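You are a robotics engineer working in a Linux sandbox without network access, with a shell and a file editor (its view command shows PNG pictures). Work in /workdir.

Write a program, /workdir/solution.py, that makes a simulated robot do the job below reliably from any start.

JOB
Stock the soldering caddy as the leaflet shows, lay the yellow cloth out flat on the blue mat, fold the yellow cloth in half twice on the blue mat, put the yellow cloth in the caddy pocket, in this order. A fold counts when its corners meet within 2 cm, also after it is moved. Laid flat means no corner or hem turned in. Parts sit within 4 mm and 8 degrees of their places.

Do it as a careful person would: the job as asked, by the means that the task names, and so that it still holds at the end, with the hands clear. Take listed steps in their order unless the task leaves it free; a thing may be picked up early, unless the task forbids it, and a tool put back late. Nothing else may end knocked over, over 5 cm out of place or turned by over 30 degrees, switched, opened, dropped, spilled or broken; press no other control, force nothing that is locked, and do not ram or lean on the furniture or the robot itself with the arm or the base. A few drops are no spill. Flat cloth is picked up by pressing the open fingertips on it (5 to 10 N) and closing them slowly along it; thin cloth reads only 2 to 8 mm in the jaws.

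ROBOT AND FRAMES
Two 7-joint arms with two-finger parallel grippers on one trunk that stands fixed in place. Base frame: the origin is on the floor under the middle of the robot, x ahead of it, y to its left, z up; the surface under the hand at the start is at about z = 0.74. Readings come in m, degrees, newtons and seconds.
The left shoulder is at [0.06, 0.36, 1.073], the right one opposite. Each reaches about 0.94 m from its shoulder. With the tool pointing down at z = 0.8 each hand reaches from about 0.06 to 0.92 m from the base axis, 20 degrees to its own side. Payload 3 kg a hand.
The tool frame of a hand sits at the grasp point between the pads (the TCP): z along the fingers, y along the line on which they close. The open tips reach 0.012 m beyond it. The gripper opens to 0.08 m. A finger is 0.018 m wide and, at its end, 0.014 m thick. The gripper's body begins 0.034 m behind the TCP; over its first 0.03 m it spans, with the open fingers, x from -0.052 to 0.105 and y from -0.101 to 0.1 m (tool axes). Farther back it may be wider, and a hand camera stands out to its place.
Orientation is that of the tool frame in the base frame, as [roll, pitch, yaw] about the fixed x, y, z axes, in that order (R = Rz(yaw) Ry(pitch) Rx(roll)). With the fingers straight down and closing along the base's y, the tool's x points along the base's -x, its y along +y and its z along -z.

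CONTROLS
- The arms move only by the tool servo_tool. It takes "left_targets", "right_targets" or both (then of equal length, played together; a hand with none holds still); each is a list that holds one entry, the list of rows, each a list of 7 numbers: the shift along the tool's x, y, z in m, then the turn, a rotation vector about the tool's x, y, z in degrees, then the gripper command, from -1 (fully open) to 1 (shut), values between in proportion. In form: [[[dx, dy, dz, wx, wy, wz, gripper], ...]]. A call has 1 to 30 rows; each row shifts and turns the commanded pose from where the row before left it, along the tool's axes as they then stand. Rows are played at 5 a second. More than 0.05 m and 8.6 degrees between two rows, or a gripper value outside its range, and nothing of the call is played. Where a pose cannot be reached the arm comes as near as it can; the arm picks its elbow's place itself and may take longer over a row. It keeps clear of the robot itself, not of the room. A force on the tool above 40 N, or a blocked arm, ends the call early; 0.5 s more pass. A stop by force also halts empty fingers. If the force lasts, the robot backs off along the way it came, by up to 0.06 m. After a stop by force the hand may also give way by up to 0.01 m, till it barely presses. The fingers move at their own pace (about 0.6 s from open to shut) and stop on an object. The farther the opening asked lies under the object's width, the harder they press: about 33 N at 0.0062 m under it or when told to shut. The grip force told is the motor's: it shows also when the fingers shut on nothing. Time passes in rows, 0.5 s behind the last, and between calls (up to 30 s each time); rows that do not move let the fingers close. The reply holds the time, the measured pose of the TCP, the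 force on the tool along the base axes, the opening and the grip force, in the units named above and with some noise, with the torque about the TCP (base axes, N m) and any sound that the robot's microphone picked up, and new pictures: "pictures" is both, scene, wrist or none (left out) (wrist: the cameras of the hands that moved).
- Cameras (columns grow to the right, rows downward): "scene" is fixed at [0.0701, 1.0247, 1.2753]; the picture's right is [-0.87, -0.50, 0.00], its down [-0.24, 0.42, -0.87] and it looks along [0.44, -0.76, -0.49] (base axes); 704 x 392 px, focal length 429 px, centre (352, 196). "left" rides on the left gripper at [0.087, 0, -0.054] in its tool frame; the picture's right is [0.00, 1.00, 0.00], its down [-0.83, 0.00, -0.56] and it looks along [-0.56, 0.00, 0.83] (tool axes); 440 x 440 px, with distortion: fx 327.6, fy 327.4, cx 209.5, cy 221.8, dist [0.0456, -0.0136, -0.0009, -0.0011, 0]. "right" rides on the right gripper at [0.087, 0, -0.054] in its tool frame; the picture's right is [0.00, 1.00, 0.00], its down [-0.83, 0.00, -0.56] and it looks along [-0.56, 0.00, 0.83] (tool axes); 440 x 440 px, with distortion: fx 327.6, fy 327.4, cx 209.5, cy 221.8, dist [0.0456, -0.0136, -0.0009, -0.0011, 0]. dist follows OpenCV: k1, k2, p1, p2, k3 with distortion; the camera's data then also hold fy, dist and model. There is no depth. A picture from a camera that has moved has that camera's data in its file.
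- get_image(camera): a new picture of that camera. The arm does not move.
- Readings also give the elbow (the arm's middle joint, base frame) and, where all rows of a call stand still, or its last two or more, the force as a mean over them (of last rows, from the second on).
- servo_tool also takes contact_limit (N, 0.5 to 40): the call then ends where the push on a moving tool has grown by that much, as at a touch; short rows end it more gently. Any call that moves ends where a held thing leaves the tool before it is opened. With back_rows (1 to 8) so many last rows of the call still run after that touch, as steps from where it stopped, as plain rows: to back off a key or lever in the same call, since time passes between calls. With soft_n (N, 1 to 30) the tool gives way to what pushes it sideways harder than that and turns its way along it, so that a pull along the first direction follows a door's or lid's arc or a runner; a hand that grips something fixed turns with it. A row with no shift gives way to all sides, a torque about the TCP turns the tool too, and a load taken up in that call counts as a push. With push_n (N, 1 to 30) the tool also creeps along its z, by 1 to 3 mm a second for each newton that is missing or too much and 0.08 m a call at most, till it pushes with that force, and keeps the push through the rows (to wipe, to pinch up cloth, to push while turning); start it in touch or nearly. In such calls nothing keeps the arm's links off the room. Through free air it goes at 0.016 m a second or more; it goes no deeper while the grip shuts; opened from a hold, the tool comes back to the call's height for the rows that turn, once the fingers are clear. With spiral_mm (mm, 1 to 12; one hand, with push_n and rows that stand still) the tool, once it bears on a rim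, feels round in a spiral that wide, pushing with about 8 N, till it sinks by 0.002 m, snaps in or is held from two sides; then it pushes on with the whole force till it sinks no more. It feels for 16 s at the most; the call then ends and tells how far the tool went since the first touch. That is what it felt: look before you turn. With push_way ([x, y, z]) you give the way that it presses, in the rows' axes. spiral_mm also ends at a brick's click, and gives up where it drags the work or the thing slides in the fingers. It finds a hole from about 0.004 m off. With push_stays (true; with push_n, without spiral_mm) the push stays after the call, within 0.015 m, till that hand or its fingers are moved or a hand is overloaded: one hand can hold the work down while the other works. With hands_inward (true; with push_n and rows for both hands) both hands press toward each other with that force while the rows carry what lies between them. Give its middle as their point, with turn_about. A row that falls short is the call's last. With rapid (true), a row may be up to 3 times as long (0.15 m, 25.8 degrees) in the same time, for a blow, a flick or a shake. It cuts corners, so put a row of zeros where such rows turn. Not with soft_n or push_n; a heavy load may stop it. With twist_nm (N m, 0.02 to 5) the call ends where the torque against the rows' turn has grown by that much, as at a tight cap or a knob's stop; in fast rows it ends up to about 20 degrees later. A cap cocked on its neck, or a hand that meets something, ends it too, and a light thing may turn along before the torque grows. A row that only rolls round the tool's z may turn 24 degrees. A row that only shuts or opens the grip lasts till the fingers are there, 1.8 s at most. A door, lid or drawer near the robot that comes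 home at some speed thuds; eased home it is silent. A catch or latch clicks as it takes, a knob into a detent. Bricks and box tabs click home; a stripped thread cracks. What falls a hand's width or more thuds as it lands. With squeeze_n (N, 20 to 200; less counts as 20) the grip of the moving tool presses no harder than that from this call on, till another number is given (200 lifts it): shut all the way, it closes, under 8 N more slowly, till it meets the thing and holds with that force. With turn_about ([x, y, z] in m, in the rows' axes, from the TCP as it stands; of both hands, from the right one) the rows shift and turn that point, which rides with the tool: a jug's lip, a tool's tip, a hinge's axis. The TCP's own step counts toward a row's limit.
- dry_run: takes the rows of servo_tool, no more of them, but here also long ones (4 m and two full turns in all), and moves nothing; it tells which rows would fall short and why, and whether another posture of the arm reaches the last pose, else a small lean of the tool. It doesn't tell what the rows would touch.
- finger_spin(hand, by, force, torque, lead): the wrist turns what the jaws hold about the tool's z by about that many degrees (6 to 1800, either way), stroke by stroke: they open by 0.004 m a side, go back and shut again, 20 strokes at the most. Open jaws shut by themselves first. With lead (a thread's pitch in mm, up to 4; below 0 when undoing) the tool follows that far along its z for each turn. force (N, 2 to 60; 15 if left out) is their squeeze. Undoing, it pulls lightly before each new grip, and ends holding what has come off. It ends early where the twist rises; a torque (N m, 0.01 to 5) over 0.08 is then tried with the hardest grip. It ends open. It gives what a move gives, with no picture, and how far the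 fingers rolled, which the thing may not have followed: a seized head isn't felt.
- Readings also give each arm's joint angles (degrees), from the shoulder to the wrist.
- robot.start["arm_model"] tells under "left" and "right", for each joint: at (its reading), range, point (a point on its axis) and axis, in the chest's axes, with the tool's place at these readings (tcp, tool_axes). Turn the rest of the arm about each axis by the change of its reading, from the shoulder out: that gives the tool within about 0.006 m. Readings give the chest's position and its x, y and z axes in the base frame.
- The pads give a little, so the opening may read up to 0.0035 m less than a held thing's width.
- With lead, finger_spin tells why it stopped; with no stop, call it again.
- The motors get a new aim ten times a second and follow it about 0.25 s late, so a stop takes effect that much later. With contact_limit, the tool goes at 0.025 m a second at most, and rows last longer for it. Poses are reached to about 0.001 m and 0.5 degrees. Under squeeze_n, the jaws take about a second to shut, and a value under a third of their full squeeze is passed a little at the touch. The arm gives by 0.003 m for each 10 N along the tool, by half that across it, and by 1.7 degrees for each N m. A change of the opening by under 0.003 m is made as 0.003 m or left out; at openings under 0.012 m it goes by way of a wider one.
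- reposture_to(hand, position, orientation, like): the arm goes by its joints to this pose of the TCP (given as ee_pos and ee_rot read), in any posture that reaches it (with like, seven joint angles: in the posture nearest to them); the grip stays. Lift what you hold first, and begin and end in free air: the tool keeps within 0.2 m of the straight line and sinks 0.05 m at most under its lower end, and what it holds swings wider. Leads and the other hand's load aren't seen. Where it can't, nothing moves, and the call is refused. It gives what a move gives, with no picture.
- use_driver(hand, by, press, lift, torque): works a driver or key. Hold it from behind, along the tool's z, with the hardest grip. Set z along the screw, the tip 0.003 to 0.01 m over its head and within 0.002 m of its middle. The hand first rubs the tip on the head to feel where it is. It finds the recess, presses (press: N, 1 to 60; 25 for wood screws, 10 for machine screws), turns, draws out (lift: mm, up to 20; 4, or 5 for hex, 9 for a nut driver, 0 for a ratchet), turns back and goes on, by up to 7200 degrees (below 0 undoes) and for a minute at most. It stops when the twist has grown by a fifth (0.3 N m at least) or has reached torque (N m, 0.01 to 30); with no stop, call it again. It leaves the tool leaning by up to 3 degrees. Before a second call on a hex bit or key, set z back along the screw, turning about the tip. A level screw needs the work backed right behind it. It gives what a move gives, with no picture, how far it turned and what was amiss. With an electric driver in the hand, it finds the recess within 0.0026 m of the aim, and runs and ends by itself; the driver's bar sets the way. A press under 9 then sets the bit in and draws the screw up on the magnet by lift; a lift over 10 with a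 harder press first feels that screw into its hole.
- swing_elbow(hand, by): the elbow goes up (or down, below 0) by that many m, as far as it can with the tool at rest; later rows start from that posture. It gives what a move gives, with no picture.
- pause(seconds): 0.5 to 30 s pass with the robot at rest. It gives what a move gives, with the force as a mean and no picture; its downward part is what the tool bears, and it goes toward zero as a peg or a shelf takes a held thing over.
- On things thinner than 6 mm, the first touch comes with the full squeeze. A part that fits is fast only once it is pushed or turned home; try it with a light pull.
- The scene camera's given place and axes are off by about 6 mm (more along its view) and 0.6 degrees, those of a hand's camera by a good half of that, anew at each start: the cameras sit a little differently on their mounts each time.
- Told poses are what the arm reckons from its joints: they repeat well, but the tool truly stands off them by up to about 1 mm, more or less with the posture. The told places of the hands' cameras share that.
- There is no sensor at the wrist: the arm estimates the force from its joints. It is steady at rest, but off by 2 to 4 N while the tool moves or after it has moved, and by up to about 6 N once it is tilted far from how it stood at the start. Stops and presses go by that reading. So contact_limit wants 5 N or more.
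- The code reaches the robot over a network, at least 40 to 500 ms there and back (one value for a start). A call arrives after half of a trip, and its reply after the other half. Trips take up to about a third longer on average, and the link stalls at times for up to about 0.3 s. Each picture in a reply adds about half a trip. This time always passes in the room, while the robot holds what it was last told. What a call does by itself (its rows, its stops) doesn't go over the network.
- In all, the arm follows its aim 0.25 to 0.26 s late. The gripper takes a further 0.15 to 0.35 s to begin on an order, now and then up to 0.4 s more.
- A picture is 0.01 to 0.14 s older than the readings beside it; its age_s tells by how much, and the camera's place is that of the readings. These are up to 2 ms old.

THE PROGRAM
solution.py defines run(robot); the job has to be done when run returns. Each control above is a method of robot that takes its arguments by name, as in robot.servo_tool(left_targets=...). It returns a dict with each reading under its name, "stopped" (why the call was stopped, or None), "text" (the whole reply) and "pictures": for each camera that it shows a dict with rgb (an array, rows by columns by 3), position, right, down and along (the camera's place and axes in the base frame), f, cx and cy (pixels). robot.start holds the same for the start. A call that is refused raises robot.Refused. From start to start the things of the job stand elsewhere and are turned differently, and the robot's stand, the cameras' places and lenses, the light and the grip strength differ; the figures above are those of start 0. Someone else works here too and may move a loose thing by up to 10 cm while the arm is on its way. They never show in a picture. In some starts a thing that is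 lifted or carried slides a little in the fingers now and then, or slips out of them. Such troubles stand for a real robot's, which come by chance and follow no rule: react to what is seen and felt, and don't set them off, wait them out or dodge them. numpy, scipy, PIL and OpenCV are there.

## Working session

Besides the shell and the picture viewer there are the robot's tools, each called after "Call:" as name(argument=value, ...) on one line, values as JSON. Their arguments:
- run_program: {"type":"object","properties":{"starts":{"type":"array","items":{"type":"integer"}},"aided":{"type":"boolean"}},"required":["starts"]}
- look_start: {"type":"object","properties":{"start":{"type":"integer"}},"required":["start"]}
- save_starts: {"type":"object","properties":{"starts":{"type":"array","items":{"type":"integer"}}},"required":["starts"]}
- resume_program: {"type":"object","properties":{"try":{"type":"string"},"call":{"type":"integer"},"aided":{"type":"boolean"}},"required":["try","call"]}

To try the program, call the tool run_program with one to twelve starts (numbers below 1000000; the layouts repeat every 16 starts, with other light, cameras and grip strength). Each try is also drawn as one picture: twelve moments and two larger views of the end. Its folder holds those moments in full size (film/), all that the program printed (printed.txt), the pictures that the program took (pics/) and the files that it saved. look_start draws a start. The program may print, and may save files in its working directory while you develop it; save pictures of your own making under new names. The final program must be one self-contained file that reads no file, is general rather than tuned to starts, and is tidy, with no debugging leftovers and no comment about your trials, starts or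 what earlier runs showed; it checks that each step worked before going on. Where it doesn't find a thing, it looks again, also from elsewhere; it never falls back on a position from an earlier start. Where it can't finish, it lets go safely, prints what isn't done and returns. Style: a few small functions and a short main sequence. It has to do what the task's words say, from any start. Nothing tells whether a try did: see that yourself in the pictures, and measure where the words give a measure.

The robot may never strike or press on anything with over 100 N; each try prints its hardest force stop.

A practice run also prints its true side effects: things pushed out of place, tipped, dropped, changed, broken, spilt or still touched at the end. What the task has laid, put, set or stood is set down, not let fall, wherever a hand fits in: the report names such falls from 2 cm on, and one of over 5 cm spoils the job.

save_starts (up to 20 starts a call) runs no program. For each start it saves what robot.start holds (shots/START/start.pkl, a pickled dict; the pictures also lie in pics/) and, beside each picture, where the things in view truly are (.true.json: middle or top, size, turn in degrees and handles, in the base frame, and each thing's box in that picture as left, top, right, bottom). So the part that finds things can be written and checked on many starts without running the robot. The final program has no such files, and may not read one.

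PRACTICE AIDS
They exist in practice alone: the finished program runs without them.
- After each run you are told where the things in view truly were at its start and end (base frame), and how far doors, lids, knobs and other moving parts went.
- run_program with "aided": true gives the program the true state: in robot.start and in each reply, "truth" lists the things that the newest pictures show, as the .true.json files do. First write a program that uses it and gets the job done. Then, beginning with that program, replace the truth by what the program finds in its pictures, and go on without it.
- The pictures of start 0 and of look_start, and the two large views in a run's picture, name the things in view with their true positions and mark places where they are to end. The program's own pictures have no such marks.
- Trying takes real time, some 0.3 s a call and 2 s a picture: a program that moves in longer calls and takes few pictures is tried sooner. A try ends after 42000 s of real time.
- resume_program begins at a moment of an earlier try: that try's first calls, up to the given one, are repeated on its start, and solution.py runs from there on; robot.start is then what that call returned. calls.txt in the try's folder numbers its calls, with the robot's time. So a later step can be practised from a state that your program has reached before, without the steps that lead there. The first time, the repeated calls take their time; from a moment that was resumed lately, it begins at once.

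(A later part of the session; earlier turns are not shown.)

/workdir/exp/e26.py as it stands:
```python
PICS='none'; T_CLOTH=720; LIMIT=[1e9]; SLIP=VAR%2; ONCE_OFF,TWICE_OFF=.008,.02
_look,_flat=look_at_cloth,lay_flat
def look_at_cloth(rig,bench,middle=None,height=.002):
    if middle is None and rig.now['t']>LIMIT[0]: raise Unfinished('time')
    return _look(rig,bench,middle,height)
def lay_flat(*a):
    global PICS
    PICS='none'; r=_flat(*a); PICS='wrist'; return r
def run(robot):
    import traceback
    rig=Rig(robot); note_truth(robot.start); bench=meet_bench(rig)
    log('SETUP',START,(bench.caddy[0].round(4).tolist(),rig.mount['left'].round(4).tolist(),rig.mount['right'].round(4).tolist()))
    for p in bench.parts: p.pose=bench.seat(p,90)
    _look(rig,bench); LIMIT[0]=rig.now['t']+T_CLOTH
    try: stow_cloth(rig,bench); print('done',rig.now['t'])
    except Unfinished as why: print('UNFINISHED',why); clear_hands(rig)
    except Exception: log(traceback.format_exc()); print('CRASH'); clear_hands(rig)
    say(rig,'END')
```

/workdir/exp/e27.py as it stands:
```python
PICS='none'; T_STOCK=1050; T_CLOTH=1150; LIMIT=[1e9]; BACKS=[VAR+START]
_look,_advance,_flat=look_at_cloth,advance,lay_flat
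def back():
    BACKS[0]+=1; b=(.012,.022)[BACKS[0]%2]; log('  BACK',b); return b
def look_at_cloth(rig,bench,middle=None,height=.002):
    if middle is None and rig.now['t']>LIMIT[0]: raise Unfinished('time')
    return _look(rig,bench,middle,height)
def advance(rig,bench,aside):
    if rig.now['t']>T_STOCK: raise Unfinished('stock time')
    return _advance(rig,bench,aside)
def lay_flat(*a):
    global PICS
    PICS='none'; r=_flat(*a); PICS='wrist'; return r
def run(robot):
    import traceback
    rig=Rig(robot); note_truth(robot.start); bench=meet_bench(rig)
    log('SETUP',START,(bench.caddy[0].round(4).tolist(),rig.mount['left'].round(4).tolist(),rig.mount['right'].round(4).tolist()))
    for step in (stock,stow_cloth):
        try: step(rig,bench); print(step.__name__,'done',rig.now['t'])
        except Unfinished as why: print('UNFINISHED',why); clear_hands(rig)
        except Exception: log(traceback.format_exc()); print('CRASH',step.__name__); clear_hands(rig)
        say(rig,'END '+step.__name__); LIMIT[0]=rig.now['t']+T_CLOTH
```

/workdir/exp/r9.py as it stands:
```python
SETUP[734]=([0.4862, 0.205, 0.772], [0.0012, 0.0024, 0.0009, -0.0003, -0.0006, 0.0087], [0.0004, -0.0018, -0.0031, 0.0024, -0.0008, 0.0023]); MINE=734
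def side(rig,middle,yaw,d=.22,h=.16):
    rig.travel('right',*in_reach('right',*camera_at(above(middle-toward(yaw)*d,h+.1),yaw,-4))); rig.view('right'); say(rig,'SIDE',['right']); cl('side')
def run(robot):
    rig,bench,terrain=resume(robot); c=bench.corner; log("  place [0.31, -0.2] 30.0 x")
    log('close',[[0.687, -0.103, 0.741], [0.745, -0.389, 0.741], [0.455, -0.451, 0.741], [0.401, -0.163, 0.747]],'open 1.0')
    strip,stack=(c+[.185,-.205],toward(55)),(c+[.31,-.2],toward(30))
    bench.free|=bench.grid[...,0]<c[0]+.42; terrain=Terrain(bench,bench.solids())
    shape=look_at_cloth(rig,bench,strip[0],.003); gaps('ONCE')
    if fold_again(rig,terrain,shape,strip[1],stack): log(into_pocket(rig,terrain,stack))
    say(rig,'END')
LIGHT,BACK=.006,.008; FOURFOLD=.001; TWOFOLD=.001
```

```bash
cd /workdir; cat t_unc.py; python3 t_unc.py 044 | cut -c1-200; ls -la runs/044_start734 shots/0 shots/0/pics | head -40; cat fake.py off.py
```

```text
# uncurl table: near corners before/after
import sys,re,glob,numpy as np
def state(l):
    c=np.array(eval(l[6:l.index(' open')])); q=c[:,:2]-c[:,:2].mean(0)
    o=[int(np.argmax(q@d)) for d in ((-1,.8),(.8,1),(1,-.8),(-.8,-1))]; c=c[o]
    L=[np.linalg.norm(c[i,:2]-c[j,:2])*1000 for i,j in ((0,1),(3,2),(0,3),(1,2))]
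    return ((c[:,2]-.74)*1000).round().astype(int),np.round(L).astype(int),l.split('open ')[1].split()[0]
for f in sorted(glob.glob('runs/%s_start*/log.txt'%sys.argv[1])):
    L=open(f).read().split('\n')
    for k,l in enumerate(L):
        if l.startswith('lip grip'):
            b=[x for x in L[:k] if x.startswith('close')][-1]; a=[x for x in L[k:] if x.startswith('close')][:1]
            if not a: continue
            b,a=state(b),state(a[0]); w=[float(x)*1000 for x in re.findall(r' w ([0-9.]+)',l)]
            print(f[14:17],'L z%2d len%d w%4.1f -> z%2d len%d'%(b[0][0],b[1][0],w[0],a[0][0],a[1][0]),'| R z%2d len%d w%4.1f -> z%2d len%d'%(b[0][3],b[1][1],w[1],a[0][3],a[1][1]),'| near',b[1][2],a[1][2],'far z',b[0][1:3],'open',b[2],a[2])
720 L z 1 len280 w 0.0 -> z 1 len280 | R z15 len288 w 2.0 -> z 2 len296 | near 276 277 far z [1 1] open 0.97 0.99
720 L z12 len281 w 2.0 -> z 9 len285 | R z13 len295 w 2.0 -> z 5 len297 | near 289 294 far z [13  1] open 0.99 1.0
721 L z23 len272 w 2.0 -> z 9 len286 | R z 5 len277 w 0.0 -> z 5 len277 | near 277 284 far z [ 2 16] open 0.94 0.95
721 L z11 len291 w 2.0 -> z 2 len294 | R z 1 len272 w 2.3 -> z 1 len273 | near 285 291 far z [1 2] open 0.96 0.98
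721 L z18 len289 w 2.0 -> z 9 len295 | R z 2 len287 w 2.3 -> z 5 len282 | near 285 291 far z [ 1 18] open 0.98 1.0
721 L z 1 len290 w 0.0 -> z 1 len290 | R z19 len285 w 1.6 -> z14 len283 | near 276 288 far z [8 1] open 0.98 0.98
722 L z12 len289 w 1.6 -> z 9 len291 | R z 4 len289 w 2.4 -> z 4 len281 | near 276 275 far z [1 1] open 0.97 0.97
722 L z12 len289 w 1.6 -> z 8 len290 | R z 3 len289 w 0.0 -> z 3 len289 | near 291 291 far z [ 1 11] open 1.0 1.0
722 L z 1 len295 w 2.0 -> z 5 len290 | R z 1 len287 w 2.4 -> z 1 len278 | near 269 270 far z [1 1] open 0.99 0.98
722 L z14 len284 w 1.6 -> z 5 len292 | R z12 len278 w 1.6 -> z 7 len281 | near 293 296 far z [10 15] open 0.98 0.99
722 L z 8 len287 w 1.2 -> z 8 len287 | R z 9 len279 w10.4 -> z10 len285 | near 281 279 far z [4 9] open 0.93 0.94
722 L z14 len286 w 5.6 -> z10 len293 | R z 6 len294 w 4.8 -> z 4 len287 | near 291 291 far z [6 7] open 0.99 0.99
722 L z 1 len290 w 2.0 -> z 1 len279 | R z 5 len283 w 2.4 -> z 7 len282 | near 277 282 far z [1 6] open 0.96 0.96
724 L z13 len289 w 1.6 -> z 2 len294 | R z 1 len283 w 0.0 -> z 2 len284 | near 287 286 far z [5 5] open 0.99 0.99
724 L z 7 len291 w 2.0 -> z 1 len285 | R z 6 len280 w 1.2 -> z26 len266 | near 287 281 far z [1 1] open 0.99 0.98
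724 L z 1 len271 w 1.2 -> z 1 len272 | R z 1 len266 w 2.0 -> z 2 len276 | near 263 269 far z [7 1] open 0.97 0.98
724 L z16 len277 w 1.6 -> z 3 len284 | R z15 len281 w 1.6 -> z 7 len289 | near 287 295 far z [18 12] open 1.0 1.0
726 L z 1 len282 w 1.4 -> z 2 len288 | R z13 len281 w 1.8 -> z 7 len290 | near 283 284 far z [5 1] open 0.99 1.0
726 L z 8 len282 w 2.3 -> z 3 len278 | R z18 len281 w 1.6 -> z10 len293 | near 269 283 far z [3 1] open 0.97 0.98
728 L z 1 len285 w 1.5 -> z 1 len288 | R z11 len276 w 1.8 -> z 3 len282 | near 286 285 far z [6 1] open 0.99 1.0
728 L z 4 len285 w 2.4 -> z 5 len288 | R z11 len288 w 1.8 -> z 1 len292 | near 284 283 far z [6 1] open 0.98 0.99
728 L z10 len287 w 1.8 -> z 1 len289 | R z20 len278 w 1.8 -> z12 len294 | near 290 295 far z [2 3] open 0.99 1.0
729 L z 8 len284 w 1.8 -> z 7 len290 | R z12 len267 w 1.8 -> z 6 len272 | near 289 294 far z [1 1] open 0.93 0.95
729 L z13 len291 w 2.1 -> z 1 len278 | R z21 len283 w 1.8 -> z14 len291 | near 277 286 far z [1 1] open 0.98 0.96
729 L z 2 len285 w 1.6 -> z 1 len277 | R z 1 len280 w 0.0 -> z 1 len279 | near 278 278 far z [13  1] open 0.98 0.98
731 L z10 len289 w 2.5 -> z 3 len280 | R z15 len281 w 1.7 -> z 5 len291 | near 289 291 far z [ 8 12] open 0.97 0.98
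732 L z11 len294 w 1.8 -> z 4 len298 | R z13 len291 w 1.8 -> z 6 len294 | near 292 293 far z [1 5] open 1.0 1.0
733 L z 6 len296 w 1.8 -> z 4 len296 | R z 6 len292 w 1.8 -> z 1 len293 | near 291 293 far z [4 3] open 1.0 1.0
733 L z14 len286 w 1.8 -> z10 len288 | R z14 len280 w 1.8 -> z11 len283 | near 290 293 far z [ 8 25] open 0.97 0.99
734 L z13 len285 w 1.8 -> z 7 len292 | R z12 len292 w 1.8 -> z 1 len297 | near 292 293 far z [1 1] open 0.98 1.0
735 L z 1 len294 w 2.2 -> z 1 len278 | R z27 len283 w 1.8 -> z19 len285 | near 272 284 far z [4 8] open 0.97 0.97
runs/044_start734:
total 1668
drwxr-xr-x   2 agent agent    4096 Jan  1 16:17 .
drwxr-xr-x 212 agent agent   12288 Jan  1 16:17 ..
-rw-r--r--   1 agent agent    5863 Jan  1  1970 calls.txt
-rw-r--r--   1 agent agent 1564117 Jan  1  1970 film.png
-rw-r--r--   1 agent agent   15988 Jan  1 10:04 log.txt
-rw-r--r--   1 agent agent      39 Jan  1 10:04 printed.txt
-rw-r--r--   1 agent agent   98043 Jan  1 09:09 solution.py

shots/0:
total 1960
drwxr-xr-x  3 agent agent    4096 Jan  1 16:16 .
drwxr-xr-x 18 agent agent    4096 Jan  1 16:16 ..
drwxr-xr-x  2 agent agent    4096 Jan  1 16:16 pics
-rw-r--r--  1 agent agent 1994350 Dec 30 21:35 start.pkl

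shots/0/pics:
total 1004
drwxr-xr-x 2 agent agent   4096 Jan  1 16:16 .
drwxr-xr-x 3 agent agent   4096 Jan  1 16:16 ..
-rw-r--r-- 1 agent agent    270 Jan  1  1970 000_left.json
-rw-r--r-- 1 agent agent 244231 Jan  1  1970 000_left.png
-rw-r--r-- 1 agent agent   2325 Jan  1  1970 000_left.true.json
-rw-r--r-- 1 agent agent    278 Jan  1  1970 000_right.json
-rw-r--r-- 1 agent agent 295513 Jan  1  1970 000_right.png
-rw-r--r-- 1 agent agent   2212 Jan  1  1970 000_right.true.json
-rw-r--r-- 1 agent agent    199 Jan  1  1970 000_scene.json
-rw-r--r-- 1 agent agent 448821 Jan  1  1970 000_scene.png
-rw-r--r-- 1 agent agent   2444 Jan  1  1970 000_scene.true.json
# smoke test: a robot that only integrates rows and hands out saved pictures
from off import *
import pickle
from scipy.spatial.transform import Rotation as Ro
class Fake:
    class Refused(Exception): pass
    def __init__(s,start,files):
        s.start=pickle.load(open(f'/workdir/shots/{start%16}/start.pkl','rb')); s.start['truth']=list(start_truth(start).values()); s.n=dict(s.start); s.files=list(files); s.calls=0
    def servo_tool(s,**k):
        s.calls+=1; n=dict(s.n)
        for h in('left','right'):
            if h+'_targets' in k:
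                rows=k[h+'_targets'][0]; assert 1<=len(rows)<=30,len(rows)
                p=np.array(n[h+'_ee_pos']); R=Ro.from_euler('xyz',n[h+'_ee_rot'],degrees=True)
                for r in rows:
                    assert np.linalg.norm(r[:3])<=.05 and np.linalg.norm(r[3:6])<=8.6,r
                    p=p+R.apply(r[:3]); R=R*Ro.from_rotvec(r[3:6],degrees=True); assert p[2]>.750,p
                n[h+'_ee_pos']=p.round(4).tolist(); n[h+'_ee_rot']=R.as_euler('xyz',degrees=True).round(2).tolist(); n[h+'_grip_width']=max(.004,(1-r[6])*.04)
        if 'left_targets' in k and 'right_targets' in k: assert len(k['left_targets'][0])==len(k['right_targets'][0])
        n['text']=''; n['t']=round(n['t']+len(rows)/5+.7,1); s.n=n; return n
    def reposture_to(s,**k): return s.n
    def dry_run(s,**k): return {'text':'every row is in reach'}
    def get_image(s,camera):
        if s.n[camera+'_ee_pos'][2]>1.1 and len(s.files)>1 or not hasattr(s,'f'): s.f=s.files.pop(0)
        return {'pictures':{camera:shot(s.f)}}
if __name__=='__main__':
    r=Fake(49,[f'runs/010_start49/pics/{k:03d}_right.png' for k in (80,89,97,97,97)])
    S.corner_below=lambda rig,hand,way,outward: rig.pose(hand)[0][:2]+way*.07+outward*.018
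    S.note_truth(r.start); S.run(r); print(r.calls,r.n['t']); print(open('/tmp/off/log.txt').read()[-1500:])
# offline helpers: load solution.py as a module, load saved pictures as shots
import json,glob,os,cv2,numpy as np,importlib.util,sys
os.makedirs('/tmp/off',exist_ok=True); _c=os.getcwd(); os.chdir('/tmp/off')
spec=importlib.util.spec_from_file_location('S','/workdir/solution.py'); S=importlib.util.module_from_spec(spec); spec.loader.exec_module(S); os.chdir(_c)
def shot(f):
    j=json.load(open(f[:-3]+'json')); d={k:(np.array(v) if isinstance(v,list) else v) for k,v in j.items()}
    d['rgb']=np.ascontiguousarray(cv2.imread(f)[:,:,::-1]); return d
def view(f): return S.View(shot(f),np.zeros(6))
def start_truth(s):
    T={}
    for f in glob.glob(f'/workdir/shots/{s%16}/pics/*.true.json'):
        d=json.load(open(f)); d=d if isinstance(d,list) else d.get('things',d)
        for t in d: T[t['name']]=t
    return T
def pics(run,cam='right'): return sorted(glob.glob(run+f'/pics/*{cam}.png'),key=lambda f:int(os.path.basename(f).split('_')[0]))
def grid(ims,cols,out='/workdir/v/m.png'):
    ims=list(ims)
    while len(ims)%cols: ims.append(ims[0]*0)
    cv2.imwrite(out,np.vstack([np.hstack(ims[i:i+cols]) for i in range(0,len(ims),cols)]))
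def wview(f,opening=.08,mount=np.zeros(6)):
    s=shot(f); C=np.c_[s['right'],s['down'],s['along']]; T=np.array([[0,1,0],[-.829,0,-.559],[-.559,0,.829]]).T
    R=S.Rotation.from_matrix(C@T.T).as_matrix(); p=s['position']-R@S.LENS
    v=S.View(s,mount,p+S.fingers(opening)@R.T); v.tool=(p,R); return v
def draw(v,solids,im=None,k=2,col=(0,255,255)):
    if im is None: im=cv2.resize(v.shot['rgb'][:,:,::-1],None,fx=k,fy=k,interpolation=cv2.INTER_CUBIC)
    for c in solids: cv2.polylines(im,[cv2.convexHull(np.int32(((v.pixels(c)+.5)*k-.5)*16))],True,col,1,cv2.LINE_AA,shift=4)
    return im
```

```bash
cd /workdir && ls && wc -l src/*.py exp/dbg.py exp/e27.py exp/e26.py exp/r9.py exp/res.py && cat b.sh
```

```text
__pycache__
b.sh
build.sh
ds.pkl
ed.py
exp
fake.py
flat.pkl
lc.sh
lg.sh
log.txt
lr.sh
m.py
mp.py
off.py
pics
pk.py
runs
seq.py
shots
solution.py
src
start0
t_at.py
t_box.py
t_caddy0.py
t_cal.py
t_cls.py
t_col.py
t_conv.py
t_corner.py
t_dbg.py
t_dry.py
t_dry2.py
t_ds.py
t_dsf.py
t_dsv.py
t_ear.py
t_find.py
t_flat.py
t_flat2.py
t_flat3.py
t_flaw.py
t_fold.py
t_gap.py
t_gate.py
t_hem.py
t_hov.py
t_lip.py
t_loop.py
t_once.py
t_ops.py
t_pic.py
t_pin.py
t_place.py
t_plan.py
t_plan2.py
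t_plan3.py
t_pocket.py
t_prof.py
t_rel.py
t_res.py
t_res2.py
t_seq.py
t_shear.py
t_shear2.py
t_side.py
t_smoke.py
t_smoke2.py
t_ter.py
t_top.py
t_track.py
t_track2.py
t_trail.py
t_train.py
t_train2.py
t_unc.py
t_why.py
t_zoom.py
top.py
v
   309 src/a_core.py
   116 src/b_view.py
    52 src/b_view_old.py
    31 src/c_bench.py
    31 src/c_bench_old.py
    99 src/c_parts.py
    96 src/core0.py
    94 src/d_bench.py
   148 src/d_find.py
   358 src/d_stock.py
   285 src/e_cloth.py
   127 src/e_shape.py
    77 src/e_shape_028.py
    93 src/e_shape_033.py
   120 src/e_shape_038.py
   588 src/f_cloth.py
   256 src/f_cloth_021.py
   317 src/f_cloth_024.py
   356 src/f_cloth_028.py
   368 src/f_cloth_033.py
   474 src/f_cloth_038.py
   528 src/f_cloth_039.py
   560 src/f_cloth_040.py
   592 src/f_cloth_043.py
   571 src/f_cloth_044.py
    21 src/g_main.py
    34 src/view0.py
    30 exp/dbg.py
    22 exp/e27.py
    18 exp/e26.py
    12 exp/r9.py
    15 exp/res.py
  6798 total
#!/bin/bash
./build.sh src/a_core.py src/b_view.py exp/dbg.py src/c_parts.py src/d_find.py src/d_bench.py src/d_stock.py src/e_shape.py src/f_cloth.py src/g_main.py "$@"
```

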